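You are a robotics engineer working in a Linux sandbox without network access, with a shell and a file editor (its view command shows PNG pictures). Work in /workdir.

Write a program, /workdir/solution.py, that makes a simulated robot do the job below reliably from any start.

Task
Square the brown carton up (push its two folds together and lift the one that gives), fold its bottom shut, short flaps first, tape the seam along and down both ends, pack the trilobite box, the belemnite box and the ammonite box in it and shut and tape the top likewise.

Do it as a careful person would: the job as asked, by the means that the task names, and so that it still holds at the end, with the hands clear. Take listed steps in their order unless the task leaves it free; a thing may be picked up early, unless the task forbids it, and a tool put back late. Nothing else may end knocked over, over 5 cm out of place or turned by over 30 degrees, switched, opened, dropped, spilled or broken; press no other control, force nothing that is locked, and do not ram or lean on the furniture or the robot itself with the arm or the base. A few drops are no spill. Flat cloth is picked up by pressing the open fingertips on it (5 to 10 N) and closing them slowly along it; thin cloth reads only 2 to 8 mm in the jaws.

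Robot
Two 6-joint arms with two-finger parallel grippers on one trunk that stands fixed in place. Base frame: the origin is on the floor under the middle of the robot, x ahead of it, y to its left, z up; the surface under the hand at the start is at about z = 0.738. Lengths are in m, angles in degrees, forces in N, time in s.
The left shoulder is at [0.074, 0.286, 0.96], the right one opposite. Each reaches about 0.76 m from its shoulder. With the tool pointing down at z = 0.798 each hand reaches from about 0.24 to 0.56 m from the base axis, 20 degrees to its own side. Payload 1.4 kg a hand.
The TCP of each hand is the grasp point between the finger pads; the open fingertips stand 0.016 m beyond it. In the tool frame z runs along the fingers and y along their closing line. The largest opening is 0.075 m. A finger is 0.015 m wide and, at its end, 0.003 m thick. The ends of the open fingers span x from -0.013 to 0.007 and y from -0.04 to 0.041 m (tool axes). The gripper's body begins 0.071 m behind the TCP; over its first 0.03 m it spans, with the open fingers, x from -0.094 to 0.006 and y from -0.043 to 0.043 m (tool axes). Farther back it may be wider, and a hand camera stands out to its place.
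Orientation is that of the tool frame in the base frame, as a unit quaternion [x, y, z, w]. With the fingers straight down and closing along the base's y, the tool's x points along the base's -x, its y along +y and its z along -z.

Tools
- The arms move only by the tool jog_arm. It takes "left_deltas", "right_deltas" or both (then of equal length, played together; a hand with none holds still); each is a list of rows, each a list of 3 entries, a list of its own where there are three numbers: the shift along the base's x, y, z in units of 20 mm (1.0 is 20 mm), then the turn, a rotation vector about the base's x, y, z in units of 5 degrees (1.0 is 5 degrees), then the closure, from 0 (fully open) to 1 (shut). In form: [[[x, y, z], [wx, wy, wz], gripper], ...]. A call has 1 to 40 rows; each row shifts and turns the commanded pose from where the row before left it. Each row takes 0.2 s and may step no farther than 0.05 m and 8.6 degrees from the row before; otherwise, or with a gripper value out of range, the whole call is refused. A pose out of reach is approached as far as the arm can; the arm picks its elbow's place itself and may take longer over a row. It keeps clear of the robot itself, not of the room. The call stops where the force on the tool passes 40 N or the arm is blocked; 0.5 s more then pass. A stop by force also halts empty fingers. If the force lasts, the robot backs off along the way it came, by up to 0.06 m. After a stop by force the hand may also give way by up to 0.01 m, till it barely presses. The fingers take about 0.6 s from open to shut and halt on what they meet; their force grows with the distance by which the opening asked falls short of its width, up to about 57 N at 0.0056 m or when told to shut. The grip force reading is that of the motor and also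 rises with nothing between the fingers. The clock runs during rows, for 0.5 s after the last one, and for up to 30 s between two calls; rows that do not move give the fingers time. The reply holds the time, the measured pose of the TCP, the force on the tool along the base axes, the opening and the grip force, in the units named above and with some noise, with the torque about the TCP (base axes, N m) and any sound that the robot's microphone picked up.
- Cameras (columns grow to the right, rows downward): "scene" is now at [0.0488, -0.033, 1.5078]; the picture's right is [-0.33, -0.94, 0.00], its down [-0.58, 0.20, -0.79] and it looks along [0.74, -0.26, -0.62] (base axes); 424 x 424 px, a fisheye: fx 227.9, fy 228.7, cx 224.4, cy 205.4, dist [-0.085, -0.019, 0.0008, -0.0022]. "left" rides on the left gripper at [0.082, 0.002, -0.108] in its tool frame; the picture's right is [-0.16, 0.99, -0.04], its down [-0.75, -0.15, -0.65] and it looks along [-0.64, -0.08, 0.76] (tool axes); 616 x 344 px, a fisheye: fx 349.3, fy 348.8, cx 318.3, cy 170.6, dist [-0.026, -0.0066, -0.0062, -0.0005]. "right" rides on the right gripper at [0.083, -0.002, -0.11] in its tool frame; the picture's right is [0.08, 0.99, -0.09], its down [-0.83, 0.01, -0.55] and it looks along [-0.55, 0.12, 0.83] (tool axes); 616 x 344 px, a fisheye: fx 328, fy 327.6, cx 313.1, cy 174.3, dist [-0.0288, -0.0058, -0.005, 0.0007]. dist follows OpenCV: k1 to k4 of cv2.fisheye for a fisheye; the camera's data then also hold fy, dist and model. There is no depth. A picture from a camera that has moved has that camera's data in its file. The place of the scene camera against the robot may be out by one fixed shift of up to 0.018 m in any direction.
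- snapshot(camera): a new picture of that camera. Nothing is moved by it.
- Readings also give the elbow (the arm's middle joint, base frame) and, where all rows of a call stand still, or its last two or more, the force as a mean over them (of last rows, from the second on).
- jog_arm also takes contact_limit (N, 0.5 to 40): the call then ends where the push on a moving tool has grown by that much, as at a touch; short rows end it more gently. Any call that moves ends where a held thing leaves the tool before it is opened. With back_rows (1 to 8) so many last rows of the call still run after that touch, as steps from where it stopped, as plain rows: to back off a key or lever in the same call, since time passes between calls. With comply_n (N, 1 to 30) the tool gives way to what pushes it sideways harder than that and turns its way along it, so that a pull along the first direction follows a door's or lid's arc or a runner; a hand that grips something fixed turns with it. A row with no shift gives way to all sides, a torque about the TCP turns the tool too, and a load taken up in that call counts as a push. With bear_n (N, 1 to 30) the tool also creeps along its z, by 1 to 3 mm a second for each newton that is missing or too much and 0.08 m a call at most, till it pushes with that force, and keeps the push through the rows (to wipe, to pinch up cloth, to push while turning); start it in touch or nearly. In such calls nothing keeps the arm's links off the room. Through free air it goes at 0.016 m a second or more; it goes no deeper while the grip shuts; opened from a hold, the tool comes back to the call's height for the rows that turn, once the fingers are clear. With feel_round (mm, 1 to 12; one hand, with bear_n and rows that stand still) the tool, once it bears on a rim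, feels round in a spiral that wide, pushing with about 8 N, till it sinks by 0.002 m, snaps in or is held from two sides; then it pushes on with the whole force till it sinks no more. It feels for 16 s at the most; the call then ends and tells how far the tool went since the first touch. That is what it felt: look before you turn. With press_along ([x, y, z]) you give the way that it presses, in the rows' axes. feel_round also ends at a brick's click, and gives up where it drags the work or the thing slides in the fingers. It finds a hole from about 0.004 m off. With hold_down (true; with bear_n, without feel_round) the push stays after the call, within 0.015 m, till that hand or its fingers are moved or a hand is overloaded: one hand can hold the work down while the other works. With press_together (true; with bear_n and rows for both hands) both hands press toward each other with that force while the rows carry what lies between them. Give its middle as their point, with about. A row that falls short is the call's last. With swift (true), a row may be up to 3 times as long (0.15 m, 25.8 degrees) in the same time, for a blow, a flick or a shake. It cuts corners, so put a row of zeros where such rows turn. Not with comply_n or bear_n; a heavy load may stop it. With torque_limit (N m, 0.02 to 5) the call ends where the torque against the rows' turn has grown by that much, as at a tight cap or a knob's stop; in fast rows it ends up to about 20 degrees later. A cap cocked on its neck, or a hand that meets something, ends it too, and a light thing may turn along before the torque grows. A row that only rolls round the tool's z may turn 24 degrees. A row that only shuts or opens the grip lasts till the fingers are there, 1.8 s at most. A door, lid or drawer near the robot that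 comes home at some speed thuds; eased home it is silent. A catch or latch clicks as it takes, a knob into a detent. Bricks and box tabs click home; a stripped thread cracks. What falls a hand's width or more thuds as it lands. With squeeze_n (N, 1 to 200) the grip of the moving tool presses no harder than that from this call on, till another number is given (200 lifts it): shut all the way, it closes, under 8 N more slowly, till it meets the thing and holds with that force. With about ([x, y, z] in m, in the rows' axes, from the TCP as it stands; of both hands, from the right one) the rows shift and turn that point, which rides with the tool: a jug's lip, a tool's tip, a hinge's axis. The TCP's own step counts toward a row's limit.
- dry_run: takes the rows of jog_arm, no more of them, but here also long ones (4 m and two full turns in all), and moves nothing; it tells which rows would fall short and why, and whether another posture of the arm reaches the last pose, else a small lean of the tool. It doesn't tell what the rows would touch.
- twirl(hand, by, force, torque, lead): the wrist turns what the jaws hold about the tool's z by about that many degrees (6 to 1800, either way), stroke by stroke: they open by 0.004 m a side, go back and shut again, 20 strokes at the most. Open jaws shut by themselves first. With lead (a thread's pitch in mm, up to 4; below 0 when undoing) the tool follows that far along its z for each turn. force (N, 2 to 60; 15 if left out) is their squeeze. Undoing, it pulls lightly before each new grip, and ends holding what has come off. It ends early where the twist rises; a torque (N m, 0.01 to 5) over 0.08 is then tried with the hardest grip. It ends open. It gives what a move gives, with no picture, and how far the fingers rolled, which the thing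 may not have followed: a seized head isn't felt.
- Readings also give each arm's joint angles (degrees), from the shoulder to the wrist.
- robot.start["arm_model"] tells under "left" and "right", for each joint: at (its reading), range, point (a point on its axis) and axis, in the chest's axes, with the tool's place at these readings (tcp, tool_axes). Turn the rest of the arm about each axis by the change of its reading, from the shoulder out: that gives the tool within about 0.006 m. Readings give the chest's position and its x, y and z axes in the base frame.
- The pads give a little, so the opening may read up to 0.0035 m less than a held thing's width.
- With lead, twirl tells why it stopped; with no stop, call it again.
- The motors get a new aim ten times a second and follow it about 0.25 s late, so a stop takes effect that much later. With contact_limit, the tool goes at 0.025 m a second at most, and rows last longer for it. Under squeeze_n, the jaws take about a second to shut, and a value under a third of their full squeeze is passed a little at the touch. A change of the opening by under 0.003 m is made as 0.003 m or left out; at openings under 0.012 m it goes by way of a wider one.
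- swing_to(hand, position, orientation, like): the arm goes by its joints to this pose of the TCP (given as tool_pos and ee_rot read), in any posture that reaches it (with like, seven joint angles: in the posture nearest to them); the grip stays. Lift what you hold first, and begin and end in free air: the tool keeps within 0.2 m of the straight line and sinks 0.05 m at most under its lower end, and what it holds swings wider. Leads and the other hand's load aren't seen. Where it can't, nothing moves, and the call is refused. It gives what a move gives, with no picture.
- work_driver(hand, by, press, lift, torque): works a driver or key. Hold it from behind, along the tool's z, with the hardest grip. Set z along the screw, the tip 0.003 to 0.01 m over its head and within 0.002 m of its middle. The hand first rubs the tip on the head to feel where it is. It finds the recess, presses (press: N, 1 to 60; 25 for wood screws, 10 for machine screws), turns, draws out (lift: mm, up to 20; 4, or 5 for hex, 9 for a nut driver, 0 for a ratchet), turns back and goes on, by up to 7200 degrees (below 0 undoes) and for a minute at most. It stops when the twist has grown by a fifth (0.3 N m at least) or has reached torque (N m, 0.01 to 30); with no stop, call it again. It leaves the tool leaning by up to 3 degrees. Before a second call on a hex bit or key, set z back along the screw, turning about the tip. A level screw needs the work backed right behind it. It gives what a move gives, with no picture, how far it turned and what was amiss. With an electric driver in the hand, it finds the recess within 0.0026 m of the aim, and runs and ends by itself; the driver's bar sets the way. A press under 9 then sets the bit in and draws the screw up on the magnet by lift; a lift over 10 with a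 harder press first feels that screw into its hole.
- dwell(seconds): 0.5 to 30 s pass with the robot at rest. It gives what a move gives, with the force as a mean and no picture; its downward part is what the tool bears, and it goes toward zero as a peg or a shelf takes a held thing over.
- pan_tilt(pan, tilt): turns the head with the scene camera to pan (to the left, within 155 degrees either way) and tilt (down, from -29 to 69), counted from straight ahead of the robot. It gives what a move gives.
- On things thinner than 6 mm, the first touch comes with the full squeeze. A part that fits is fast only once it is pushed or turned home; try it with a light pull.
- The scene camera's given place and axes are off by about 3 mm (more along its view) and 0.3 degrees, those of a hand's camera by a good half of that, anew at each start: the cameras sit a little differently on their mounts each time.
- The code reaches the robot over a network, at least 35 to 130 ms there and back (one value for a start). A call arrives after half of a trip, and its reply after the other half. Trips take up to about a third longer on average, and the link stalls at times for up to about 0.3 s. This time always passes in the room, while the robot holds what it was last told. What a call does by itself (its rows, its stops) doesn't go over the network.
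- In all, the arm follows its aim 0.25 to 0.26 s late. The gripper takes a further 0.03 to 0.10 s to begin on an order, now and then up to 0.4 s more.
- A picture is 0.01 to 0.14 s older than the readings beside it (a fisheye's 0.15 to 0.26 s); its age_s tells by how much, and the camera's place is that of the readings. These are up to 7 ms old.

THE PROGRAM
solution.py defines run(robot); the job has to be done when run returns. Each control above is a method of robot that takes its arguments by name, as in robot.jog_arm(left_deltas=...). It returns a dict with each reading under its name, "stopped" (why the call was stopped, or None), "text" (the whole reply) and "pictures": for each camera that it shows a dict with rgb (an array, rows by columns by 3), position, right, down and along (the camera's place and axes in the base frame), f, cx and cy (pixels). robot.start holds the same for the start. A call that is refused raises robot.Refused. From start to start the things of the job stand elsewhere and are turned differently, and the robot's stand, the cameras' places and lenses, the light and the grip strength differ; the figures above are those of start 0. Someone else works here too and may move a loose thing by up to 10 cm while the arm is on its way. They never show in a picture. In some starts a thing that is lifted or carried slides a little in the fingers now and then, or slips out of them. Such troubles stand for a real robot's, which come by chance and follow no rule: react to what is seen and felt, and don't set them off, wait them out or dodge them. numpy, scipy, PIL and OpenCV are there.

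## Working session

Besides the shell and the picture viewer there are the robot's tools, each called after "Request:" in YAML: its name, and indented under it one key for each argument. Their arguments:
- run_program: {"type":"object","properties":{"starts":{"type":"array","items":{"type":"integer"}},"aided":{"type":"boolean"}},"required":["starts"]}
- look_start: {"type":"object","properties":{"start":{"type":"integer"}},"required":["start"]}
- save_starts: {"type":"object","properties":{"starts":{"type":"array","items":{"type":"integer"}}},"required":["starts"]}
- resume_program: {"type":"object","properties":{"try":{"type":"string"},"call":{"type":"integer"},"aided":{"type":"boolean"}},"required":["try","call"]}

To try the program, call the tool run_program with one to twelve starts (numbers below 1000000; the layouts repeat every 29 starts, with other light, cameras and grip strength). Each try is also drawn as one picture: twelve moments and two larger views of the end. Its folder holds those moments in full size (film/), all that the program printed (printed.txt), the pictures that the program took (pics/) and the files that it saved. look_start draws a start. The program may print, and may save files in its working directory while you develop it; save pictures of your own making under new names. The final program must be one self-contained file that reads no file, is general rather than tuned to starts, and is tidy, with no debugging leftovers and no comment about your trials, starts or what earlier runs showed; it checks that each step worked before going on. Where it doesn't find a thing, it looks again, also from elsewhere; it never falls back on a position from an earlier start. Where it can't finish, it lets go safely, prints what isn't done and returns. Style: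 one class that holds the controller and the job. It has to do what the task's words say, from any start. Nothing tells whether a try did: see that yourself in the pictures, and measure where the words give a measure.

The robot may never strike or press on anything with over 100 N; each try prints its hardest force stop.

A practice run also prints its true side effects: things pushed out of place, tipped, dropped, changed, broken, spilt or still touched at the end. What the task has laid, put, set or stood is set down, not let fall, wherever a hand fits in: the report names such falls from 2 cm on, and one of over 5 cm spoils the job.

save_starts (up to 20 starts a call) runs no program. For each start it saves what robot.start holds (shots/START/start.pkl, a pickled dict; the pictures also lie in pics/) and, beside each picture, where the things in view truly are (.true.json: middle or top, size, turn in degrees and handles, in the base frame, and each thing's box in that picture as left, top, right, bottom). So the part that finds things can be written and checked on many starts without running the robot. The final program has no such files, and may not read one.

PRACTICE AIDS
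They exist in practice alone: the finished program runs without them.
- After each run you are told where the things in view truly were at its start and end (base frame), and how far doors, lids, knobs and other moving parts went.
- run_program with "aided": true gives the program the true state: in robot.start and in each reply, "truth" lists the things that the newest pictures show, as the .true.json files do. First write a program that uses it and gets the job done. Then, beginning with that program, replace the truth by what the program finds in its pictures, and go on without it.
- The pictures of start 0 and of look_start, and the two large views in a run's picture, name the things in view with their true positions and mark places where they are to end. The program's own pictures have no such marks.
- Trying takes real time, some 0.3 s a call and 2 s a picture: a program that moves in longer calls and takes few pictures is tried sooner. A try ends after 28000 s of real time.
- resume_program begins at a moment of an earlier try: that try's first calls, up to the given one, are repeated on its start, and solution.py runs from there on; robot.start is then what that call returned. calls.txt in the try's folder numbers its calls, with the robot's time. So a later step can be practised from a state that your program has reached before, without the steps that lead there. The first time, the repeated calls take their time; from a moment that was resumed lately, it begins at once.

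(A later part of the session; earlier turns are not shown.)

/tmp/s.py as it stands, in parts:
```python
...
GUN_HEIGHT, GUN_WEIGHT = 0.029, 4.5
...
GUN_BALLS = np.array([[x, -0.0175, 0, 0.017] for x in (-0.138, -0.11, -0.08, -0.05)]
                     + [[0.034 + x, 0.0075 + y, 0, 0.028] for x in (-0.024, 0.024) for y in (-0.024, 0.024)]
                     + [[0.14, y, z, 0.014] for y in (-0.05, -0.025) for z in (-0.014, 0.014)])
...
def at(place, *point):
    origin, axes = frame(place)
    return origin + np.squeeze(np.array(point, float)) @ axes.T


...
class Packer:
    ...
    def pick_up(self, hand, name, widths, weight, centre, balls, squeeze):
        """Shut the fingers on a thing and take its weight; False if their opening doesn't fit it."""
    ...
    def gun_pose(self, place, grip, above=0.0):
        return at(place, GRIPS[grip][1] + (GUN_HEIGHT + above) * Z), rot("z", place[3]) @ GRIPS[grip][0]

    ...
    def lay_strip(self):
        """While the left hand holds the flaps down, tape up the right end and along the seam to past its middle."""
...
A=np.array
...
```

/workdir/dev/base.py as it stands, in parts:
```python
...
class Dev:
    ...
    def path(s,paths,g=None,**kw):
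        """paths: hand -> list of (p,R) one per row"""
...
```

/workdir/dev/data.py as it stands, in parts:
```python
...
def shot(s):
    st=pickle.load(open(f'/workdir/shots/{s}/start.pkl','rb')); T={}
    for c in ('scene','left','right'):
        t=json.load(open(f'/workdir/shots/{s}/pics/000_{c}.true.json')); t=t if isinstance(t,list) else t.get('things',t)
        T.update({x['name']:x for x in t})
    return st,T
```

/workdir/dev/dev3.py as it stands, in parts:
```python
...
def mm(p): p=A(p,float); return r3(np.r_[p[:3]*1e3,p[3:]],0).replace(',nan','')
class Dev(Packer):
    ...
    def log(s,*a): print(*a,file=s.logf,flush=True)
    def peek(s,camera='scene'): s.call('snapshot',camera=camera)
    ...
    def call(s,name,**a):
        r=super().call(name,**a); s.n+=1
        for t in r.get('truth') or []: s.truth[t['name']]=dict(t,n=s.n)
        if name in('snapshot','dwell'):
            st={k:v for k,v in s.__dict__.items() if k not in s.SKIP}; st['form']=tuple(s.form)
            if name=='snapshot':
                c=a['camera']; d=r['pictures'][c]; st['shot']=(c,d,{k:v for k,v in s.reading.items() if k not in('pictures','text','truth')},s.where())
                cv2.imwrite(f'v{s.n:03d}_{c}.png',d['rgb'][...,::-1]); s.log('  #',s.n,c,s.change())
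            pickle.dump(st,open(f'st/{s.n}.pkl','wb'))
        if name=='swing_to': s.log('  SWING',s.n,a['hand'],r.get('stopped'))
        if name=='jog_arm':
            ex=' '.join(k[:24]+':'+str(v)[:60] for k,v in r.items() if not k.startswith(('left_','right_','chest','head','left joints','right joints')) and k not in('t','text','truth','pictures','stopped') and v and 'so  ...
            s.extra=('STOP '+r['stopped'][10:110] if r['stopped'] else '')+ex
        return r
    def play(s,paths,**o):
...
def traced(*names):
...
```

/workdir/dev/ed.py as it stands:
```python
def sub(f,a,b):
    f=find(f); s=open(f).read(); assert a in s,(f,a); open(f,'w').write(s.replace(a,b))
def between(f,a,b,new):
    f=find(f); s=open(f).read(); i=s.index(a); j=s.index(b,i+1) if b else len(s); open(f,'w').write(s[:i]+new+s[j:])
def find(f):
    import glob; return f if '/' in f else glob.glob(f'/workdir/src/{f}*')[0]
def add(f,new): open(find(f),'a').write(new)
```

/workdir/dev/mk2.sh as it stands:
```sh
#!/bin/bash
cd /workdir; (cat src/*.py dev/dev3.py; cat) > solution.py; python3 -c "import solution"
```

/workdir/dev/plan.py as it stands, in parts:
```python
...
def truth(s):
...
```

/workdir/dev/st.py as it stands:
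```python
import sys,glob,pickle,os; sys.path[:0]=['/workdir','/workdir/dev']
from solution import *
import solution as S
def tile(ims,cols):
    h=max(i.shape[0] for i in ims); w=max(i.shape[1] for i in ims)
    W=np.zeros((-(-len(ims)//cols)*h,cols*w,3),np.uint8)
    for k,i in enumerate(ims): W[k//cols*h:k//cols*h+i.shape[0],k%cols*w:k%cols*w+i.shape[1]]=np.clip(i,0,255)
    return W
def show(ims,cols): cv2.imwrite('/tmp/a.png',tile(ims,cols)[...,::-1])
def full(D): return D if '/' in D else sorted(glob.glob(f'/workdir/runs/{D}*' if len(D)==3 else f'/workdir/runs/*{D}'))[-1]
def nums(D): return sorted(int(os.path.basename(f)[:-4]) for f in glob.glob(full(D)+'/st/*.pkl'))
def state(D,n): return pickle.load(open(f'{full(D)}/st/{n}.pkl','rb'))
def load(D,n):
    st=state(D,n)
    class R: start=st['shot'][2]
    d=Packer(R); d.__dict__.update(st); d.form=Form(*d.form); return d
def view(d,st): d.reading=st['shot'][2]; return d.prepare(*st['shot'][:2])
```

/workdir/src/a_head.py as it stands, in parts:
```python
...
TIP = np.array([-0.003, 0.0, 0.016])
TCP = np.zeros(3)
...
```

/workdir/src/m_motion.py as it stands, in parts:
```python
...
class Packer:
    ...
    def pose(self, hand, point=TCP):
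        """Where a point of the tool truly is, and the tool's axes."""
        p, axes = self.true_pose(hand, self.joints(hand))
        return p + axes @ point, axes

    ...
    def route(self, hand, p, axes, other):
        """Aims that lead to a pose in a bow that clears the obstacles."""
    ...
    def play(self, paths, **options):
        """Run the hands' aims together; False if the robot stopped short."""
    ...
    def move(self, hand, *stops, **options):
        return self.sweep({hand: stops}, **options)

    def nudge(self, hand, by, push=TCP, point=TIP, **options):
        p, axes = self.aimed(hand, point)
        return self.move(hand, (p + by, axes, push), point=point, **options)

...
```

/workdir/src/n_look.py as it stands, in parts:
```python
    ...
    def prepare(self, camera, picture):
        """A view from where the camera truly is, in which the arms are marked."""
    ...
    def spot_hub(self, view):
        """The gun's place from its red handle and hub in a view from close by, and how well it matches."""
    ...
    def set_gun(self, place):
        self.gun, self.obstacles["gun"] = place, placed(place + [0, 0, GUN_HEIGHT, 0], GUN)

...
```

Request:
run_program:
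  starts: [2030,2042,2035,2046,2048,2039]
  aided: true

```text
start 2030: the program ran to its end; ended at 428 s after 190 calls; force stops 0; side effects: none; picture: runs/081_start2030/film.png
truly, at the start (base frame, m): brown carton middle [0.427, -0.273, 0.74], turned -99.0 degrees; trilobite box middle [0.584, 0.052, 0.765], turned -33.0 degrees; brown carton inside top [0.387, -0.267, 0.811], turned -99.0 degrees; belemnite box middle [0.483, -0.1, 0.765], turned -117.0 degrees; ammonite box middle [0.539, -0.035, 0.765], turned 148.0 degrees; brown carton left bottom flap middle [0.355, -0.231, 0.746], turned to 0.0 degrees (shut 90.0, open 0.0); brown carton front bottom flap middle [0.346, -0.26, 0.74], turned to 0.0 degrees (shut 90.0, open 0.0); brown carton left wall middle [0.431, -0.243, 0.746], turned to 2.0 degrees (shut 90.0, open 0.0); brown carton back bottom flap middle [0.325, -0.399, 0.748], turned to 0.0 degrees (shut 90.0, open 0.0); brown carton left top flap middle [0.508, -0.255, 0.746], turned to 0.0 degrees (shut 90.0, open 0.0); brown carton back wall middle [0.405, -0.411, 0.748], turned to 178.0 degrees (shut 90.0, open 0.0); brown carton front top flap middle [0.507, -0.285, 0.74], turned to 0.0 degrees (shut 90.0, open 0.0); brown carton right bottom flap middle [0.324, -0.429, 0.742], turned to -0.0 degrees (shut 90.0, open 0.0); brown carton back top flap middle [0.486, -0.423, 0.748], turned to 0.0 degrees (shut 90.0, open 0.0); loan board middle [0.533, -0.029, 0.744], turned 153.0 degrees
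truly, at the end (base frame, m): brown carton middle [0.392, -0.342, 0.854], turned 21.0 degrees; trilobite box middle [0.585, 0.053, 0.765], turned -33.0 degrees; brown carton inside top [0.367, -0.275, 0.894], turned 21.0 degrees; belemnite box middle [0.484, -0.098, 0.765], turned -117.0 degrees; ammonite box middle [0.54, -0.034, 0.765], turned 148.0 degrees; brown carton back wall middle [0.377, -0.2, 0.854], turned to 104.9 degrees (shut 90.0, open 0.0); brown carton front bottom flap middle [0.392, -0.342, 0.936], turned to 0.9 degrees (shut 90.0, open 0.0); brown carton back bottom flap middle [0.376, -0.197, 0.935], turned to -5.2 degrees (shut 90.0, open 0.0); brown carton front top flap middle [0.392, -0.343, 0.773], turned to -0.1 degrees (shut 90.0, open 0.0); brown carton right wall middle [0.48, -0.236, 0.854], turned to 75.1 degrees (shut 90.0, open 0.0); brown carton back top flap middle [0.377, -0.2, 0.773], turned to 0.6 degrees (shut 90.0, open 0.0); brown carton right bottom flap middle [0.473, -0.237, 0.931], turned to 12.3 degrees (shut 90.0, open 0.0); brown carton right top flap middle [0.481, -0.236, 0.777], turned to -1.3 degrees (shut 90.0, open 0.0); loan board middle [0.534, -0.028, 0.744], turned 153.0 degrees; brown carton left wall middle [0.289, -0.306, 0.854], turned to 75.1 degrees (shut 90.0, open 0.0); brown carton left bottom flap middle [0.289, -0.306, 0.932], turned to 0.0 degrees (shut 90.0, open 0.0)
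truly, parts that move: brown carton left bottom flap turns from 90 (shut) to 0 (open) degrees: 0 at the start, 0 to 0.1 on the way, 0 at the end; brown carton front bottom flap turns from 90 (shut) to 0 (open) degrees: 0 at the start, 0 to 0.9 on the way, 0.9 at the end; brown carton left wall turns from 90 (shut) to 0 (open) degrees: 2 at the start, 2 to 135 on the way, 75.1 at the end; brown carton back bottom flap turns from 90 (shut) to 0 (open) degrees: 0 at the start, -17.3 to 3.3 on the way, -5.2 at the end; brown carton left top flap turns from 90 (shut) to 0 (open) degrees: 0 at the start, 0 to 4.8 on the way, 1.4 at the end; brown carton back wall turns from 90 (shut) to 0 (open) degrees: 178 at the start, 45 to 178 on the way, 104.9 at the end; brown carton front top flap turns from 90 (shut) to 0 (open) degrees: 0 at the start, -0.1 to 1.4 on the way, -0.1 at the end; brown carton right bottom flap turns from 90 (shut) to 0 (open) degrees: -0 at the start, -0 to 34.1 on the way, 12.3 at the end

start 2042: the program ran to its end; ended at 101 s after 54 calls; force stops 0; side effects: none; picture: runs/081_start2042/film.png
truly, at the start (base frame, m): brown carton middle [0.499, -0.235, 0.747], turned -108.0 degrees; trilobite box middle [0.531, -0.029, 0.773], turned 16.0 degrees; brown carton inside top [0.461, -0.223, 0.819], turned -108.0 degrees; belemnite box middle [0.628, -0.05, 0.773], turned 108.0 degrees; ammonite box middle [0.451, -0.056, 0.773], turned -70.0 degrees; brown carton front bottom flap middle [0.421, -0.211, 0.747], turned to 0.0 degrees (shut 90.0, open 0.0); brown carton left bottom flap middle [0.434, -0.183, 0.754], turned to 0.0 degrees (shut 90.0, open 0.0); brown carton back bottom flap middle [0.378, -0.344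, 0.756], turned to 0.0 degrees (shut 90.0, open 0.0); brown carton right bottom flap middle [0.373, -0.374, 0.75], turned to -0.0 degrees (shut 90.0, open 0.0); brown carton left wall middle [0.508, -0.207, 0.754], turned to 2.0 degrees (shut 90.0, open 0.0); brown carton back wall middle [0.456, -0.369, 0.756], turned to 178.0 degrees (shut 90.0, open 0.0); brown carton left top flap middle [0.581, -0.23, 0.754], turned to 0.0 degrees (shut 90.0, open 0.0); brown carton front top flap middle [0.576, -0.26, 0.747], turned to 0.0 degrees (shut 90.0, open 0.0); brown carton back top flap middle [0.533, -0.393, 0.756], turned to 0.0 degrees (shut 90.0, open 0.0); loan board middle [0.537, -0.045, 0.752], turned 91.0 degrees
truly, at the end (base frame, m): brown carton middle [0.456, -0.259, 0.747], turned -86.0 degrees; trilobite box middle [0.531, -0.029, 0.773], turned 16.0 degrees; brown carton inside top [0.416, -0.261, 0.819], turned -86.0 degrees; belemnite box middle [0.628, -0.05, 0.773], turned 108.0 degrees; ammonite box middle [0.451, -0.056, 0.773], turned -70.0 degrees; brown carton right wall middle [0.467, -0.429, 0.75], turned to 2.0 degrees (shut 90.0, open 0.0); brown carton left wall middle [0.454, -0.229, 0.754], turned to 2.0 degrees (shut 90.0, open 0.0); brown carton back wall middle [0.465, -0.398, 0.756], turned to 178.0 degrees (shut 90.0, open 0.0); brown carton right bottom flap middle [0.389, -0.433, 0.75], turned to 0.0 degrees (shut 90.0, open 0.0); brown carton left bottom flap middle [0.377, -0.234, 0.754], turned to 0.0 degrees (shut 90.0, open 0.0); brown carton left top flap middle [0.531, -0.224, 0.754], turned to 0.0 degrees (shut 90.0, open 0.0); loan board middle [0.537, -0.045, 0.752], turned 91.0 degrees; brown carton back top flap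 middle [0.546, -0.393, 0.756], turned to 0.0 degrees (shut 90.0, open 0.0); brown carton back bottom flap middle [0.383, -0.403, 0.756], turned to 0.0 degrees (shut 90.0, open 0.0); brown carton front bottom flap middle [0.375, -0.264, 0.747], turned to 0.0 degrees (shut 90.0, open 0.0); brown carton front top flap middle [0.537, -0.254, 0.747], turned to 0.0 degrees (shut 90.0, open 0.0)
truly, parts that move: brown carton front bottom flap turns from 90 (shut) to 0 (open) degrees: 0 at the start, 0 to 0 on the way, 0 at the end; brown carton left bottom flap turns from 90 (shut) to 0 (open) degrees: 0 at the start, 0 to 0 on the way, 0 at the end; brown carton back bottom flap turns from 90 (shut) to 0 (open) degrees: 0 at the start, 0 to 0 on the way, 0 at the end; brown carton right bottom flap turns from 90 (shut) to 0 (open) degrees: -0 at the start, -0 to -0 on the way, 0 at the end; brown carton left wall turns from 90 (shut) to 0 (open) degrees: 2 at the start, 2 to 2 on the way, 2 at the end; brown carton back wall turns from 90 (shut) to 0 (open) degrees: 178 at the start, 178 to 178 on the way, 178 at the end; brown carton left top flap turns from 90 (shut) to 0 (open) degrees: 0 at the start, 0 to 0 on the way, 0 at the end; brown carton front top flap turns from 90 (shut) to 0 (open) degrees: 0 at the start, 0 to 0 on the way, 0 at the end

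start 2035: the program ran to its end; ended at 274 s after 136 calls; force stops 0; side effects: loan back bottom is still touched; loan front bottom is still touched; picture: runs/081_start2035/film.png
truly, at the start (base frame, m): brown carton middle [0.332, -0.206, 0.745], turned -66.0 degrees; trilobite box middle [0.439, 0.026, 0.77], turned -91.0 degrees; brown carton inside top [0.296, -0.222, 0.817], turned -66.0 degrees; belemnite box middle [0.358, 0.02, 0.77], turned 78.0 degrees; ammonite box middle [0.263, 0.024, 0.77], turned -103.0 degrees; loan board middle [0.35, 0.023, 0.75], turned -97.0 degrees; brown carton left bottom flap middle [0.249, -0.211, 0.751], turned to 0.0 degrees (shut 90.0, open 0.0); brown carton front bottom flap middle [0.258, -0.24, 0.745], turned to 0.0 degrees (shut 90.0, open 0.0); brown carton left wall middle [0.319, -0.179, 0.751], turned to 2.0 degrees (shut 90.0, open 0.0); brown carton back bottom flap middle [0.316, -0.367, 0.754], turned to 0.0 degrees (shut 90.0, open 0.0); brown carton left top flap middle [0.39, -0.146, 0.751], turned to 0.0 degrees (shut 90.0, open 0.0); brown carton back wall middle [0.39, -0.333, 0.754], turned to 178.0 degrees (shut 90.0, open 0.0); brown carton front top flap middle [0.406, -0.172, 0.745], turned to 0.0 degrees (shut 90.0, open 0.0); brown carton back top flap middle [0.464, -0.3, 0.754], turned to 0.0 degrees (shut 90.0, open 0.0); carton leaflet middle [0.653, -0.329, 0.876], turned -87.0 degrees; red tape gun middle [0.294, -0.609, 0.772], turned 6.0 degrees
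truly, at the end (base frame, m): brown carton middle [0.351, -0.196, 0.86], turned -90.0 degrees; trilobite box middle [0.439, 0.026, 0.77], turned -91.0 degrees; brown carton inside top [0.423, -0.196, 0.899], turned -90.0 degrees; belemnite box middle [0.358, 0.02, 0.77], turned 78.0 degrees; ammonite box middle [0.263, 0.024, 0.77], turned -103.0 degrees; brown carton left bottom flap middle [0.421, -0.133, 0.902], turned to 89.3 degrees (shut 90.0, open 0.0); brown carton back bottom flap middle [0.461, -0.202, 0.917], turned to 70.7 degrees (shut 90.0, open 0.0); brown carton front bottom flap middle [0.386, -0.196, 0.912], turned to 78.5 degrees (shut 90.0, open 0.0); brown carton left wall middle [0.423, -0.097, 0.86], turned to 87.6 degrees (shut 90.0, open 0.0); brown carton back wall middle [0.495, -0.202, 0.86], turned to 92.4 degrees (shut 90.0, open 0.0); brown carton right bottom flap middle [0.424, -0.265, 0.902], turned to 89.1 degrees (shut 90.0, open 0.0); brown carton left top flap middle [0.423, -0.098, 0.782], turned to 1.2 degrees (shut 90.0, open 0.0); brown carton back top flap middle [0.493, -0.202, 0.778], turned to 2.3 degrees (shut 90.0, open 0.0); brown carton front top flap middle [0.351, -0.196, 0.778], turned to -0.0 degrees (shut 90.0, open 0.0); loan board middle [0.35, 0.023, 0.75], turned -97.0 degrees; carton leaflet middle [0.653, -0.329, 0.876], turned -87.0 degrees
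truly, parts that move: brown carton left bottom flap turns from 90 (shut) to 0 (open) degrees: 0 at the start, 0 to 109.7 on the way, 89.3 at the end; brown carton front bottom flap turns from 90 (shut) to 0 (open) degrees: 0 at the start, -1.1 to 90.3 on the way, 78.5 at the end; brown carton left wall turns from 90 (shut) to 0 (open) degrees: 2 at the start, 2 to 135 on the way, 87.6 at the end; brown carton back bottom flap turns from 90 (shut) to 0 (open) degrees: 0 at the start, -13.2 to 90.3 on the way, 70.7 at the end; brown carton left top flap turns from 90 (shut) to 0 (open) degrees: 0 at the start, 0 to 2.7 on the way, 1.2 at the end; brown carton back wall turns from 90 (shut) to 0 (open) degrees: 178 at the start, 45 to 178 on the way, 92.4 at the end; brown carton front top flap turns from 90 (shut) to 0 (open) degrees: 0 at the start, -3.2 to 2 on the way, -0 at the end; brown carton back top flap turns from 90 (shut) to 0 (open) degrees: 0 at the start, 0 to 5.7 on the way, 2.3 at the end

start 2046: the program ran to its end; ended at 148 s after 65 calls; force stops 0; side effects: none; picture: runs/081_start2046/film.png
truly, at the start (base frame, m): brown carton middle [0.285, -0.112, 0.735], turned -88.0 degrees; trilobite box middle [0.354, 0.083, 0.76], turned 94.0 degrees; brown carton inside top [0.245, -0.113, 0.807], turned -88.0 degrees; belemnite box middle [0.424, 0.095, 0.76], turned 78.0 degrees; ammonite box middle [0.285, 0.062, 0.76], turned -94.0 degrees; loan board middle [0.348, 0.08, 0.739], turned 97.0 degrees; brown carton left wall middle [0.284, -0.082, 0.741], turned to 2.0 degrees (shut 90.0, open 0.0); brown carton left top flap middle [0.361, -0.079, 0.741], turned to 0.0 degrees (shut 90.0, open 0.0); brown carton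 front top flap middle [0.366, -0.109, 0.735], turned to 0.0 degrees (shut 90.0, open 0.0); brown carton left bottom flap middle [0.206, -0.085, 0.741], turned to 0.0 degrees (shut 90.0, open 0.0); brown carton front bottom flap middle [0.204, -0.115, 0.735], turned to 0.0 degrees (shut 90.0, open 0.0); brown carton back wall middle [0.29, -0.252, 0.744], turned to 178.0 degrees (shut 90.0, open 0.0); brown carton back top flap middle [0.372, -0.248, 0.744], turned to 0.0 degrees (shut 90.0, open 0.0); brown carton back bottom flap middle [0.209, -0.255, 0.744], turned to 0.0 degrees (shut 90.0, open 0.0); carton leaflet middle [0.61, -0.11, 0.866], turned -83.0 degrees
truly, at the end (base frame, m): brown carton middle [0.354, -0.236, 0.735], turned -123.0 degrees; trilobite box middle [0.354, 0.083, 0.76], turned 94.0 degrees; brown carton inside top [0.32, -0.215, 0.807], turned -123.0 degrees; belemnite box middle [0.424, 0.095, 0.76], turned 78.0 degrees; ammonite box middle [0.285, 0.062, 0.76], turned -94.0 degrees; brown carton left wall middle [0.408, -0.152, 0.807], turned to 88.9 degrees (shut 90.0, open 0.0); brown carton right wall middle [0.298, -0.323, 0.807], turned to 88.9 degrees (shut 90.0, open 0.0); brown carton left bottom flap middle [0.343, -0.11, 0.807], turned to -0.0 degrees (shut 90.0, open 0.0); brown carton right top flap middle [0.363, -0.365, 0.807], turned to 0.0 degrees (shut 90.0, open 0.0); brown carton right bottom flap middle [0.233, -0.281, 0.807], turned to 0.0 degrees (shut 90.0, open 0.0); brown carton left top flap middle [0.473, -0.194, 0.807], turned to -0.0 degrees (shut 90.0, open 0.0); brown carton back wall middle [0.352, -0.239, 0.879], turned to 91.1 degrees (shut 90.0, open 0.0); brown carton front bottom flap middle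 [0.285, -0.192, 0.735], turned to 0.0 degrees (shut 90.0, open 0.0); brown carton back top flap middle [0.421, -0.283, 0.879], turned to 0.0 degrees (shut 90.0, open 0.0); brown carton back bottom flap middle [0.284, -0.194, 0.879], turned to 0.0 degrees (shut 90.0, open 0.0); brown carton front top flap middle [0.422, -0.281, 0.735], turned to 0.0 degrees (shut 90.0, open 0.0)
truly, parts that move: brown carton left wall turns from 90 (shut) to 0 (open) degrees: 2 at the start, 2 to 135 on the way, 88.9 at the end; brown carton left top flap turns from 90 (shut) to 0 (open) degrees: 0 at the start, 0 to 0 on the way, -0 at the end; brown carton front top flap turns from 90 (shut) to 0 (open) degrees: 0 at the start, 0 to 0 on the way, 0 at the end; brown carton left bottom flap turns from 90 (shut) to 0 (open) degrees: 0 at the start, 0 to 0 on the way, -0 at the end; brown carton front bottom flap turns from 90 (shut) to 0 (open) degrees: 0 at the start, 0 to 0 on the way, 0 at the end; brown carton back wall turns from 90 (shut) to 0 (open) degrees: 178 at the start, 45 to 178 on the way, 91.1 at the end; brown carton back top flap turns from 90 (shut) to 0 (open) degrees: 0 at the start, 0 to 0 on the way, 0 at the end; brown carton back bottom flap turns from 90 (shut) to 0 (open) degrees: 0 at the start, 0 to 0 on the way, 0 at the end

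start 2048: the program ran to its end; ended at 648 s after 315 calls; force stops 0; side effects: none; picture: runs/081_start2048/film.png
truly, at the start (base frame, m): brown carton middle [0.45, 0.003, 0.751], turned 0.0 degrees; trilobite box middle [0.471, 0.222, 0.775], turned -5.0 degrees; brown carton inside top [0.451, -0.036, 0.823], turned 0.0 degrees; belemnite box middle [0.387, 0.216, 0.775], turned 88.0 degrees; ammonite box middle [0.561, 0.201, 0.775], turned 104.0 degrees; brown carton left bottom flap middle [0.421, -0.074, 0.758], turned to 0.0 degrees (shut 90.0, open 0.0); brown carton left wall middle [0.42, 0.003, 0.758], turned to 2.0 degrees (shut 90.0, open 0.0); loan board middle [0.473, 0.211, 0.755], turned -88.0 degrees; brown carton front bottom flap middle [0.451, -0.078, 0.751], turned to 0.0 degrees (shut 90.0, open 0.0); brown carton left top flap middle [0.42, 0.081, 0.758], turned to 0.0 degrees (shut 90.0, open 0.0); brown carton front top flap middle [0.45, 0.085, 0.751], turned to 0.0 degrees (shut 90.0, open 0.0); brown carton back top flap middle [0.59, 0.086, 0.76], turned to 0.0 degrees (shut 90.0, open 0.0); brown carton back bottom flap middle [0.591, -0.077, 0.76], turned to 0.0 degrees (shut 90.0, open 0.0); brown carton back wall middle [0.59, 0.005, 0.76], turned to 178.0 degrees (shut 90.0, open 0.0)
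truly, at the end (base frame, m): brown carton middle [0.585, -0.083, 0.895], turned 92.0 degrees; trilobite box middle [0.471, 0.222, 0.775], turned -5.0 degrees; brown carton inside top [0.546, -0.084, 0.823], turned 92.0 degrees; belemnite box middle [0.387, 0.216, 0.775], turned 88.0 degrees; ammonite box middle [0.561, 0.201, 0.775], turned 104.0 degrees; red tape gun middle [0.439, -0.617, 0.779], turned 20.0 degrees; loan board middle [0.473, 0.211, 0.755], turned -88.0 degrees; brown carton left bottom flap middle [0.545, -0.148, 0.824], turned to 89.9 degrees (shut 90.0, open 0.0); brown carton left wall middle [0.588, -0.183, 0.823], turned to 88.0 degrees (shut 90.0, open 0.0)
truly, parts that move: brown carton left bottom flap turns from 90 (shut) to 0 (open) degrees: 0 at the start, 0 to 113 on the way, 89.9 at the end; brown carton left wall turns from 90 (shut) to 0 (open) degrees: 2 at the start, 2 to 135 on the way, 88 at the end; brown carton front bottom flap turns from 90 (shut) to 0 (open) degrees: 0 at the start, -0.5 to 90.4 on the way, 90.2 at the end; brown carton left top flap turns from 90 (shut) to 0 (open) degrees: 0 at the start, 0 to 3.5 on the way, 1.4 at the end; brown carton front top flap turns from 90 (shut) to 0 (open) degrees: 0 at the start, -5.7 to 3 on the way, 0.6 at the end; brown carton back top flap turns from 90 (shut) to 0 (open) degrees: 0 at the start, -1.9 to 6.7 on the way, 0.4 at the end; brown carton back bottom flap turns from 90 (shut) to 0 (open) degrees: 0 at the start, -10.2 to 90.4 on the way, 90.2 at the end; brown carton back wall turns from 90 (shut) to 0 (open) degrees: 178 at the start, 45 to 178 on the way, 92 at the end

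start 2039: the program ran to its end; ended at 934 s after 472 calls; force stops 0; side effects: none; picture: runs/081_start2039/film.png
truly, at the start (base frame, m): brown carton middle [0.378, -0.141, 0.745], turned -99.0 degrees; trilobite box middle [0.44, 0.089, 0.77], turned -65.0 degrees; brown carton inside top [0.339, -0.135, 0.817], turned -99.0 degrees; belemnite box middle [0.504, 0.022, 0.77], turned 59.0 degrees; ammonite box middle [0.366, 0.152, 0.77], turned 28.0 degrees; loan board middle [0.43, 0.089, 0.749], turned 50.0 degrees; brown carton left bottom flap middle [0.306, -0.1, 0.752], turned to 0.0 degrees (shut 90.0, open 0.0); brown carton front bottom flap middle [0.297, -0.129, 0.745], turned to 0.0 degrees (shut 90.0, open 0.0); brown carton left wall middle [0.382, -0.112, 0.752], turned to 2.0 degrees (shut 90.0, open 0.0); brown carton back bottom flap middle [0.277, -0.267, 0.754], turned to 0.0 degrees (shut 90.0, open 0.0); brown carton back wall middle [0.357, -0.28, 0.754], turned to 178.0 degrees (shut 90.0, open 0.0); brown carton left top flap middle [0.459, -0.123, 0.752], turned to 0.0 degrees (shut 90.0, open 0.0); brown carton front top flap middle [0.458, -0.153, 0.745], turned to 0.0 degrees (shut 90.0, open 0.0); brown carton back top flap middle [0.437, -0.292, 0.754], turned to 0.0 degrees (shut 90.0, open 0.0)
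truly, at the end (base frame, m): brown carton middle [0.52, -0.203, 0.791], turned -86.0 degrees; ammonite box middle [0.468, -0.205, 0.766], turned -175.0 degrees; brown carton front top flap middle [0.484, -0.205, 0.836], turned to 90.3 degrees (shut 90.0, open 0.0); brown carton back top flap middle [0.412, -0.215, 0.836], turned to 90.3 degrees (shut 90.0, open 0.0); red tape gun middle [0.455, -0.532, 0.772], turned -19.0 degrees; brown carton left wall middle [0.442, -0.108, 0.791], turned to 87.9 degrees (shut 90.0, open 0.0); brown carton right top flap middle [0.451, -0.276, 0.833], turned to 90.0 degrees (shut 90.0, open 0.0); brown carton back wall middle [0.377, -0.217, 0.791], turned to 92.1 degrees (shut 90.0, open 0.0); brown carton right wall middle [0.455, -0.312, 0.791], turned to 87.9 degrees (shut 90.0, open 0.0); loan board middle [0.43, 0.089, 0.749], turned 50.0 degrees; carton leaflet middle [0.753, -0.205, 0.876], turned -98.0 degrees; polishing cloth middle [0.52, -0.815, 0.771], its own corners [[0.506, -0.8, 0.744], [0.536, -0.909, 0.752], [0.548, -0.758, 0.796], [0.55, -0.699, 0.744]], 19% lying open
truly, parts that move: brown carton left bottom flap turns from 90 (shut) to 0 (open) degrees: 0 at the start, 0 to 110.9 on the way, 89.7 at the end; brown carton front bottom flap turns from 90 (shut) to 0 (open) degrees: 0 at the start, 0 to 90.4 on the way, 90 at the end; brown carton left wall turns from 90 (shut) to 0 (open) degrees: 2 at the start, 2 to 135 on the way, 87.9 at the end; brown carton back bottom flap turns from 90 (shut) to 0 (open) degrees: 0 at the start, -5.8 to 90.4 on the way, 90 at the end; brown carton back wall turns from 90 (shut) to 0 (open) degrees: 178 at the start, 45 to 178 on the way, 92.1 at the end; brown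 carton left top flap turns from 90 (shut) to 0 (open) degrees: 0 at the start, 0 to 110.4 on the way, 90 at the end; brown carton front top flap turns from 90 (shut) to 0 (open) degrees: 0 at the start, -4.1 to 90.4 on the way, 90.3 at the end; brown carton back top flap turns from 90 (shut) to 0 (open) degrees: 0 at the start, -5.6 to 90.4 on the way, 90.3 at the end
```

```bash
cd /workdir && dev/sum 081
```

```text
081_start2030 L0 t428 [22 58 97] err [11. -2.] flanks=20 stands=8 3is_openF=2 shorts=1 stand_ur:car-12 flankr:car-14
    73:seen mv200 q0.89 err[-6,25]-46; 73:seen mv95 q0.98 err[2,2]2; 84:seen mv183 q0.94 err[-29,26]87; 84:seen mv96 q0.98 err[-2,2]-1; 95:seen mv34 q0.96 err[9,0]-1; 101:seen mv62 q0.96 err[12,-2]0; 106:seen mv94 q0.96 err[9,-1]0; 111:seen mv102 q0.81 err[15,-12]60; 113:seen mv26 q0.84 err[11,0]44; 116:seen mv107 q0.96 err[9,-1]-0; 121:seen mv35 q0.96 err[10,-1]-0; ...; 189:seen mv81 q0.88 err[14,-21]71; TROUBLE the carton can't be brought into place
081_start2035 L5 t274 [22 64 76 124] err [-1. -3.] flanks=3 2priseF=1 stands=1 shorts=2 longs=2
    66:seen mv5 q0.97 err[6,12]-0; , in fit     window = cv2.resize(weights[rows:rows + height, cols:cols + width].astype(np.float32), None, fx=3, fy=3) cv2.error: OpenCV(4.12.0) /io/opencv/modules/imgproc/src/resize.cpp:4208: error: (-215:Assertion failed) !ssize.empty() in function 'resize'  
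081_start2039 L9 t934 [22 61 73 121 200 209 221 259 296 334 382 460 DONE] err [ 4. -3.] flanks=10 picks=12
    38:seen mv28 q0.96 err[3,-2]1; tape6/0.71; 156:seen mv40 q0.92 err[7,-4]-1; tape5/0.62; 207:seen mv25 q0.93 err[-38,-6]-2; 207:seen mv29 q0.95 err[6,-3]0; tape6/0.69; tape6/0.68
081_start2042 L12 t101 [22] err [6. 1.] flanks=4 2priseF=2
    46:seen mv29 q0.97 err[8,3]0; 53:seen mv89 q0.26 err[13,88]-6; 53:travel<flank reach; TROUBLE the carton is out of reach
081_start2046 L16 t148 [22 60] err [ 1. -1.] flanks=3 stands=5
    64:seen mv116 q-0.10 err[93,-11]48; 64:hug<shove reach; TROUBLE the carton is out of reach
081_start2048 L18 t648 [22 76 88 151 233 255] err [0. 1.] flanks=11 2priseF=1 stands=7 shorts=2 longs=3 strips=2 7is_openF=6
    119:seen mv69 q0.97 err[5,0]2; tape8/0.55; tape4/0.35; 240:seen mv94 q0.97 ; 253:seen mv33 q0.95 err[23,16]-1; 253:seen mv38 q0.96 err[63,27]2; 257:seen mv0 q0.95 err[63,27]2; 264:seen mv43 q0.95 err[23,14]-2; 264:seen mv37 q0.96 err[64,24]1; 267:seen mv2 q0.95 err[64,22]0; 274:seen mv68 q0.97 err[22,14]-0; ...; 314:seen mv39 q0.95 ; TROUBLE the carton can't be stood up
```

```bash
cd /workdir && W=200 dev/lr 081_start2030 58 75; grep -E "choose|flat_pl" runs/081_start2030/log.txt; echo; W=170 dev/lr 081_start2035 128 140 | tail -8;  grep TROUBLE runs/081_start2035/log.txt | cut -c1-420
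```

```text
59 t141 travel<flank l [381,-187,798] e[-8,1,-6] | r [364,-448,802] e[-3,1,-2] 
 seen [372,-323] -5 moved 7 q0.97 err[5,-5]-1
61 t143 hug l [381,-216,768] e[0,3,2] F[0,-6,-2] | r [360,-428,764] e[-3,-2,-3] F[1,4,0] C=[368,-322,812,-4,0] lw=88
62 t147 hug l [343,-258,804] e[-2,-5,4] | r [490,-463,783] e[-5,3,-17] C=[416,-364,812,39,0] lw=87
 seen [419,-357] 41 moved 9 sk-8 q0.88 err[3,7]2
! plan_stand (0.322 right ([342,-425,887] z[0.94,0.16,-0.3]x[-0.21,0.96,-0.17]) [460,-240,737,40]) 0.8s
64 t154 travel<rest l [281,456,992] e[0,1,2] 
65 t158 travel<stand_up r [322,-454,880] e[-1,0,-2] w41 NEAR {'r:carton': -12} C=[402,-355,812,32,0] lw=90
 seen [409,-355] 32 moved 16 q0.98 err[7,0]0
67 t160 stand_up r [320,-409,889] e[-2,5,1] w41 
68 t163 jaws<stand_up r [323,-409,895] e[0,5,7] w4 C=[402,-350,812,34,0] lw=92 bbf=-13
69 t166 stand_up r [370,-364,971] e[-3,1,-1] w3 C=[417,-332,864,34,27] lw=90 bbf=-1
70 t172 stand_up r [523,-213,992] e[17,-11,36] w3 C=[468,-250,896,39,87] lw=89 bbf=3 bel=[483,-99,765,-117,0]
71 t173 jaws<stand_up r [510,-204,970] e[4,-3,14] w30 C=[469,-248,875,45,76] lw=88 bbf=-1
72 t175 stand_up r [518,-211,999] e[5,-2,4] w30 C=[471,-246,875,44,76]
73 t178 travel<rest r [281,-456,991] e[-1,-1,1] w30 C=[326,-384,811,33,0] lw=84 bbf=0
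 seen [320,-360] -13 moved 200 q0.89 err[-6,25]-46
! is_open False 
 seen [328,-383] 35 moved 95 sk-6 q0.98 err[2,2]2
! plan_stand (0.288 right ([266,-474,887] z[0.95,0.05,-0.3]x[-0.11,0.98,-0.17]) [460,-240,737,40]) 0.7s
75 t180 travel<rest l [279,454,991] e[-2,-1,1] 
! choose_spot [460,-240,737,10] 
! flat_place [380,-390,737,-5] 

129 t262 jaws<pick_up r [245,-669,767] e[0,0,0] w22 NEAR {'r:gun': -21}
130 t264 take_gun r [244,-668,787] e[1,0,-4] w22 gun=[289,-642,810,10,1]
 SWING 132 left None
 SWING 133 right None
134 t273 let_go<travel r [449,-472,1092] e[1,-1,4] C=[423,-199,860,0,90] lbf=89 fbf=79 bbf=71 gun=[291,-578,771,97,176]
135 t274 jaws<let_go r [448,-471,1090] e[0,0,2] w75 
TROUBLE crash ~~~^^^^^^^^^^^^^^^^^^^^^^^^^^^^^^^^^^^^^^^^^^^^^^^^^^^^^^^^^^^^^^^^^^^^^^^^^^^^^^^^^^^^^^^^^^^^^^^^^^^^^^^^^^^^^^^^^^^^^ [0.002, 0.002, 0, 1])[0], score ^^^
TROUBLE crash      ~~~^^^^^^^^^^^^^^^^^^^^^^^^^^^^^^^^^^^^^^^^^^^^^^^^^^^^^^^^^^^^^^^^^^^^^^^^^^^^^^^^^^^^^^^^^^^^^^^^^^^^^^^^^^^^^^^^^^^^^                [0.002, 0.002, 0, 1])[0], score                ^^^^^^^^^^^^^^^^^^^^^   File "solution.py", line 374, in fit     window = cv2.resize(weights[rows:rows + height, cols:cols + width].astype(np.float32), None, fx=3, fy=3) cv2.error: OpenCV(4.12.0) /io/opencv/modules/img
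```

```bash
cd /workdir && tail -7 runs/081_start2035/calls.txt | cut -c1-300; Q=s/x/x/ dev/lr 081_start2035 124 130 | cut -c1-170; ls runs/081_start2035 | grep -v "^v[0-9]" | tr '\n' ' '; dev/py - <<'E'
from st import *
st=state('081_start2035',136); print({k:v for k,v in st['shot'][2].items() if k.startswith('right')}, st['extra'])
E
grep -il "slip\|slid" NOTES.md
```

```text
130 263.8 s jog_arm
131 270.8 s jog_arm
132 271.6 s swing_to
133 272.3 s swing_to
134 273.1 s jog_arm
135 274.2 s jog_arm
136 274.3 s snapshot
125 t259 travel<take_gun r [249,-662,840] e[-2,-1,-1] w67 q[-70,31,94,53,85,99] 
127 t260 take_gun r [240,-665,767] e[-5,3,0] w67 q[-72,42,100,38,85,98] 
129 t262 jaws<pick_up r [245,-669,767] e[0,0,0] w22 q[-72,42,99,37,85,98] NEAR {'r:gun': -21}
130 t264 take_gun r [244,-668,787] e[1,0,-4] w22 q[-72,38,96,44,84,98] gun=[289,-642,810,10,1]
 SWING 132 left None
 SWING 133 right None
calls.txt film film.png log.txt pics printed.txt solution.py st {'right_tool_pos': [0.4318, -0.4675, 1.098], 'right_ee_rot': [0.212, 0.744, 0.059, 0.631], 'right_ft_force': [0.2, -0.7, 1.5], 'right_mean force': [0.05, 0.42, 1.35], 'right_ft_torque': [-0.03, -0.08, -0.02], 'right_grip_width': 0.0746, 'right_gripper_force': 0.0, 'right_joint angles': [-35.5, -17.0, 0.0, 126.6, -7.2, 65.6, 16.0], 'right_elbow': [0.0128, -0.267, 1.2121], "right joints allow a turn about the tool's z of": [100.0, -130.0]} 
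NOTES.md
```

```bash
cd /workdir && ls runs/081_start2035/film runs/081_start2035/pics | tail -22 | tr '\n' ' '; dev/py - <<'E'
from st import *
D='/workdir/runs/081_start2035'
fs=sorted(glob.glob(D+'/film/*'))[-3:]
ims=[cv2.imread(f)[...,::-1] for f in fs]; print([i.shape for i in ims])
show([cv2.resize(i,None,fx=400/i.shape[0],fy=400/i.shape[0],interpolation=cv2.INTER_AREA) for i in ims],3)
E
```

```text
106_scene.json 106_scene.png 109_scene.json 109_scene.png 112_scene.json 112_scene.png 114_scene.json 114_scene.png 116_scene.json 116_scene.png 129_scene.json 129_scene.png 131_scene.json 131_scene.png 141_scene.json 141_scene.png 146_scene.json 146_scene.png 148_right.json 148_right.png 159_right.json 159_right.png [(400, 640, 3), (400, 640, 3), (400, 640, 3)]
```

View /tmp/a.png

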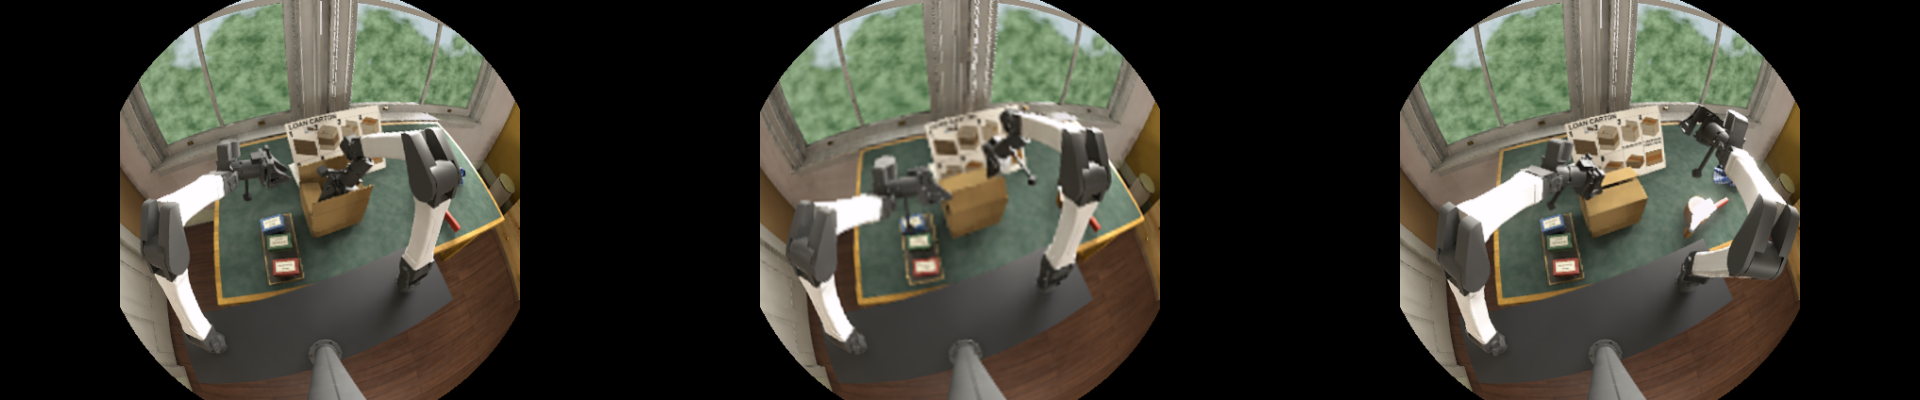

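```bash
cd /workdir && dev/py - <<'E'
from ed import *
sub('dev/dev3.py','''            s.extra=('STOP '+r['stopped'][10:110] if r['stopped'] else '')+ex
''','''            s.extra=ex
            if r['stopped']: s.log('  STOP',r['stopped'][10:130],r.get('heard') or '')
''')
E
dev/mk2.sh <<'E'
traced()
def run(robot):
    s=Dev(robot,'081_start2035',126); grip='taping'
    s.set_gun(s.spot_hub(s.prepare(*s.shot[:2]))[0]); s.log(mm(s.gun), s.truth['red tape gun'])
    s.move("right", s.gun_pose(s.gun, grip, 0.05), s.gun_pose(s.gun, grip), point=TCP, step=0.018)
    middle=s.gun + [0, 0, GUN_HEIGHT, 0]
    s.pick_up("right", "gun", (0.015, 0.03), GUN_WEIGHT, at(middle, 0.03 * X), np.c_[at(middle, GUN_BALLS[:, :3]), GUN_BALLS[:, 3]], 200)
    s.log(s.reading['right_gripper_force'])
    s.nudge("right", 0.04 * Z, step=0.012); s.take_gun=lambda g:0
    try: s.lay_strip()
    except Slip: s.log('SLIP'); s.peek()
E
```

```text
(no output)
```

Request:
resume_program:
  try: "081_start2035"
  call: 126
  aided: true

```text
start 2035: the program crashed; ended at 275 s after 11 calls; force stops 0; side effects: loan back bottom is still touched; loan front bottom is still touched; picture: runs/082_start2035/film.png
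truly, at the start (base frame, m): brown carton middle [0.332, -0.206, 0.745], turned -66.0 degrees; trilobite box middle [0.439, 0.026, 0.77], turned -91.0 degrees; brown carton inside top [0.296, -0.222, 0.817], turned -66.0 degrees; belemnite box middle [0.358, 0.02, 0.77], turned 78.0 degrees; ammonite box middle [0.263, 0.024, 0.77], turned -103.0 degrees; loan board middle [0.35, 0.023, 0.75], turned -97.0 degrees; brown carton left bottom flap middle [0.249, -0.211, 0.751], turned to 0.0 degrees (shut 90.0, open 0.0); brown carton front bottom flap middle [0.258, -0.24, 0.745], turned to 0.0 degrees (shut 90.0, open 0.0); brown carton left wall middle [0.319, -0.179, 0.751], turned to 2.0 degrees (shut 90.0, open 0.0); brown carton back bottom flap middle [0.316, -0.367, 0.754], turned to 0.0 degrees (shut 90.0, open 0.0); brown carton left top flap middle [0.39, -0.146, 0.751], turned to 0.0 degrees (shut 90.0, open 0.0); brown carton back wall middle [0.39, -0.333, 0.754], turned to 178.0 degrees (shut 90.0, open 0.0); brown carton front top flap middle [0.406, -0.172, 0.745], turned to 0.0 degrees (shut 90.0, open 0.0); brown carton back top flap middle [0.464, -0.3, 0.754], turned to 0.0 degrees (shut 90.0, open 0.0); carton leaflet middle [0.653, -0.329, 0.876], turned -87.0 degrees; red tape gun middle [0.294, -0.609, 0.772], turned 6.0 degrees
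truly, at the end (base frame, m): brown carton middle [0.351, -0.197, 0.86], turned -90.0 degrees; trilobite box middle [0.439, 0.026, 0.77], turned -91.0 degrees; brown carton inside top [0.423, -0.197, 0.899], turned -90.0 degrees; belemnite box middle [0.358, 0.02, 0.77], turned 78.0 degrees; ammonite box middle [0.263, 0.024, 0.77], turned -103.0 degrees; brown carton left bottom flap middle [0.421, -0.134, 0.902], turned to 89.3 degrees (shut 90.0, open 0.0); brown carton back bottom flap middle [0.461, -0.203, 0.917], turned to 70.1 degrees (shut 90.0, open 0.0); brown carton front bottom flap middle [0.386, -0.197, 0.913], turned to 77.6 degrees (shut 90.0, open 0.0); brown carton left wall middle [0.423, -0.098, 0.86], turned to 87.6 degrees (shut 90.0, open 0.0); brown carton back wall middle [0.495, -0.203, 0.86], turned to 92.4 degrees (shut 90.0, open 0.0); brown carton right bottom flap middle [0.424, -0.266, 0.902], turned to 89.1 degrees (shut 90.0, open 0.0); brown carton left top flap middle [0.423, -0.099, 0.782], turned to 1.2 degrees (shut 90.0, open 0.0); brown carton back top flap middle [0.493, -0.203, 0.778], turned to 2.3 degrees (shut 90.0, open 0.0); brown carton front top flap middle [0.351, -0.197, 0.778], turned to -0.0 degrees (shut 90.0, open 0.0); loan board middle [0.35, 0.023, 0.75], turned -97.0 degrees; carton leaflet middle [0.653, -0.329, 0.876], turned -87.0 degrees
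truly, parts that move: brown carton left bottom flap turns from 90 (shut) to 0 (open) degrees: 0 at the start, 0 to 109.7 on the way, 89.3 at the end; brown carton front bottom flap turns from 90 (shut) to 0 (open) degrees: 0 at the start, -1.1 to 90.3 on the way, 77.6 at the end; brown carton left wall turns from 90 (shut) to 0 (open) degrees: 2 at the start, 2 to 135 on the way, 87.6 at the end; brown carton back bottom flap turns from 90 (shut) to 0 (open) degrees: 0 at the start, -13.2 to 90.3 on the way, 70.1 at the end; brown carton left top flap turns from 90 (shut) to 0 (open) degrees: 0 at the start, 0 to 2.7 on the way, 1.2 at the end; brown carton back wall turns from 90 (shut) to 0 (open) degrees: 178 at the start, 45 to 178 on the way, 92.4 at the end; brown carton front top flap turns from 90 (shut) to 0 (open) degrees: 0 at the start, -3.2 to 2 on the way, -0 at the end; brown carton back top flap turns from 90 (shut) to 0 (open) degrees: 0 at the start, 0 to 5.7 on the way, 2.3 at the end
Traceback (most recent call last):
  File "solution.py", line 1860, in run
    try: s.lay_strip()
         ~~~~~~~~~~~^^
  File "solution.py", line 1539, in lay_strip
    self.travel({"right": stop(-0.17, 0)[:2]}, roller)
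    ~~~~~~~~~~~^^^^^^^^^^^^^^^^^^^^^^^^^^^^^^^^^^^^^^^
  File "solution.py", line 737, in travel
    if self.play({hand: path + path[-1:] * pause for hand, path in paths.items()}):
       ~~~~~~~~~^^^^^^^^^^^^^^^^^^^^^^^^^^^^^^^^^^^^^^^^^^^^^^^^^^^^^^^^^^^^^^^^^^
  File "solution.py", line 1822, in play
    ok=super().play(paths,**o)
  File "solution.py", line 705, in play
    raise Slip(f"the {name} slips out of the fingers")
<run_path>.Slip: the gun slips out of the fingers

During handling of the above exception, another exception occurred:

Traceback (most recent call last):
  File "solution.py", line 1861, in run
    except Slip: s.log('SLIP'); s.peek()
                                ~~~~~~^^
  File "solution.py", line 1774, in peek
    def peek(s,camera='scene'): s.call('snapshot',camera=camera)
                                ~~~~~~^^^^^^^^^^^^^^^^^^^^^^^^^^
  File "solution.py", line 1808, in call
    pickle.dump(st,open(f'st/{s.n}.pkl','wb'))
    ~~~~~~~~~~~^^^^^^^^^^^^^^^^^^^^^^^^^^^^^^^
AttributeError: Can't get local object 'run.<locals>.<lambda>'
```

```bash
cd /workdir && cut -c1-330 runs/082*/log.txt | grep -v settle | head -16; tail -3 runs/082*/printed.txt
```

```text
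[286,-644,743,10] {'name': 'red tape gun', 'centre': [0.287, -0.641, 0.772], 'size': [0.307, 0.125, 0.058], 'yaw': 10.0, 'tilt': 0, 'foot_top_z': [0.743, 0.801], 'handles': [[0.197, -0.674, 0.772]], 'n': 126}
127 t261  r [240,-665,767] e[-5,4,0] w67 q[-72,42,100,38,85,97] 
130 t263 jaws<pick_up r [245,-668,767] e[1,0,0] w22 q[-72,42,99,37,85,97]  NEAR {'r:gun': -21}
57.5
131 t265  r [243,-668,790] e[0,1,-1] w22 q[-72,37,96,44,84,98]  gun=[288,-641,811,10,1]
  STOP  row 29 (right hand): the held thing left the tool; the commanded pose is now the measured one thud
  SWING 133 left None
  SWING 134 right None
135 t274 let_go<travel r [451,-469,1088] e[0,-1,2] w0 q[-35,-17,127,-8,66,16]  C=[423,-200,860,0,90] lbf=89 fbf=78 bbf=70 btf=2 gun=[333,-582,771,94,174]
136 t275 jaws<let_go r [450,-469,1087] e[0,-1,1] w75 q[-35,-17,127,-8,66,16]  gun=[334,-582,771,94,175]
SLIP
  # 137 scene  rbf=89
    pickle.dump(st,open(f'st/{s.n}.pkl','wb'))
    ~~~~~~~~~~~^^^^^^^^^^^^^^^^^^^^^^^^^^^^^^^
AttributeError: Can't get local object 'run.<locals>.<lambda>'
```

```bash
cd /workdir && dev/mk2.sh <<'E'
traced()
class D2(Dev):
    def take_gun(s,g): pass
    def travel(s,goals,point=TIP,pause=0):
        (h,(p,axes)),=goals.items(); path=s.route(h,p-axes@point,axes,s.aim['left'])
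        for i in range(0,len(path),3):
            s.play({h:path[i:i+3]}); g=s.truth['red tape gun']; P,R=s.pose(h)
            s.log('  in hand',mm((A(g['centre'])-P)@R),mm((A(g['handles'][0])-P)@R),g['n'],s.reading['right_gripper_force'])
        raise Slip
def run(robot):
    s=D2(robot,'081_start2035',126); grip='taping'
    s.set_gun(s.spot_hub(s.prepare(*s.shot[:2]))[0])
    s.move("right", s.gun_pose(s.gun, grip, 0.05), s.gun_pose(s.gun, grip), point=TCP, step=0.018)
    middle=s.gun + [0, 0, GUN_HEIGHT, 0]
    s.pick_up("right", "gun", (0.015, 0.03), GUN_WEIGHT, at(middle, 0.03 * X), np.c_[at(middle, GUN_BALLS[:, :3]), GUN_BALLS[:, 3]], 200)
    s.nudge("right", 0.04 * Z, step=0.012)
    try: s.lay_strip()
    except Slip: s.log('END')
E
```

```text
(no output)
```

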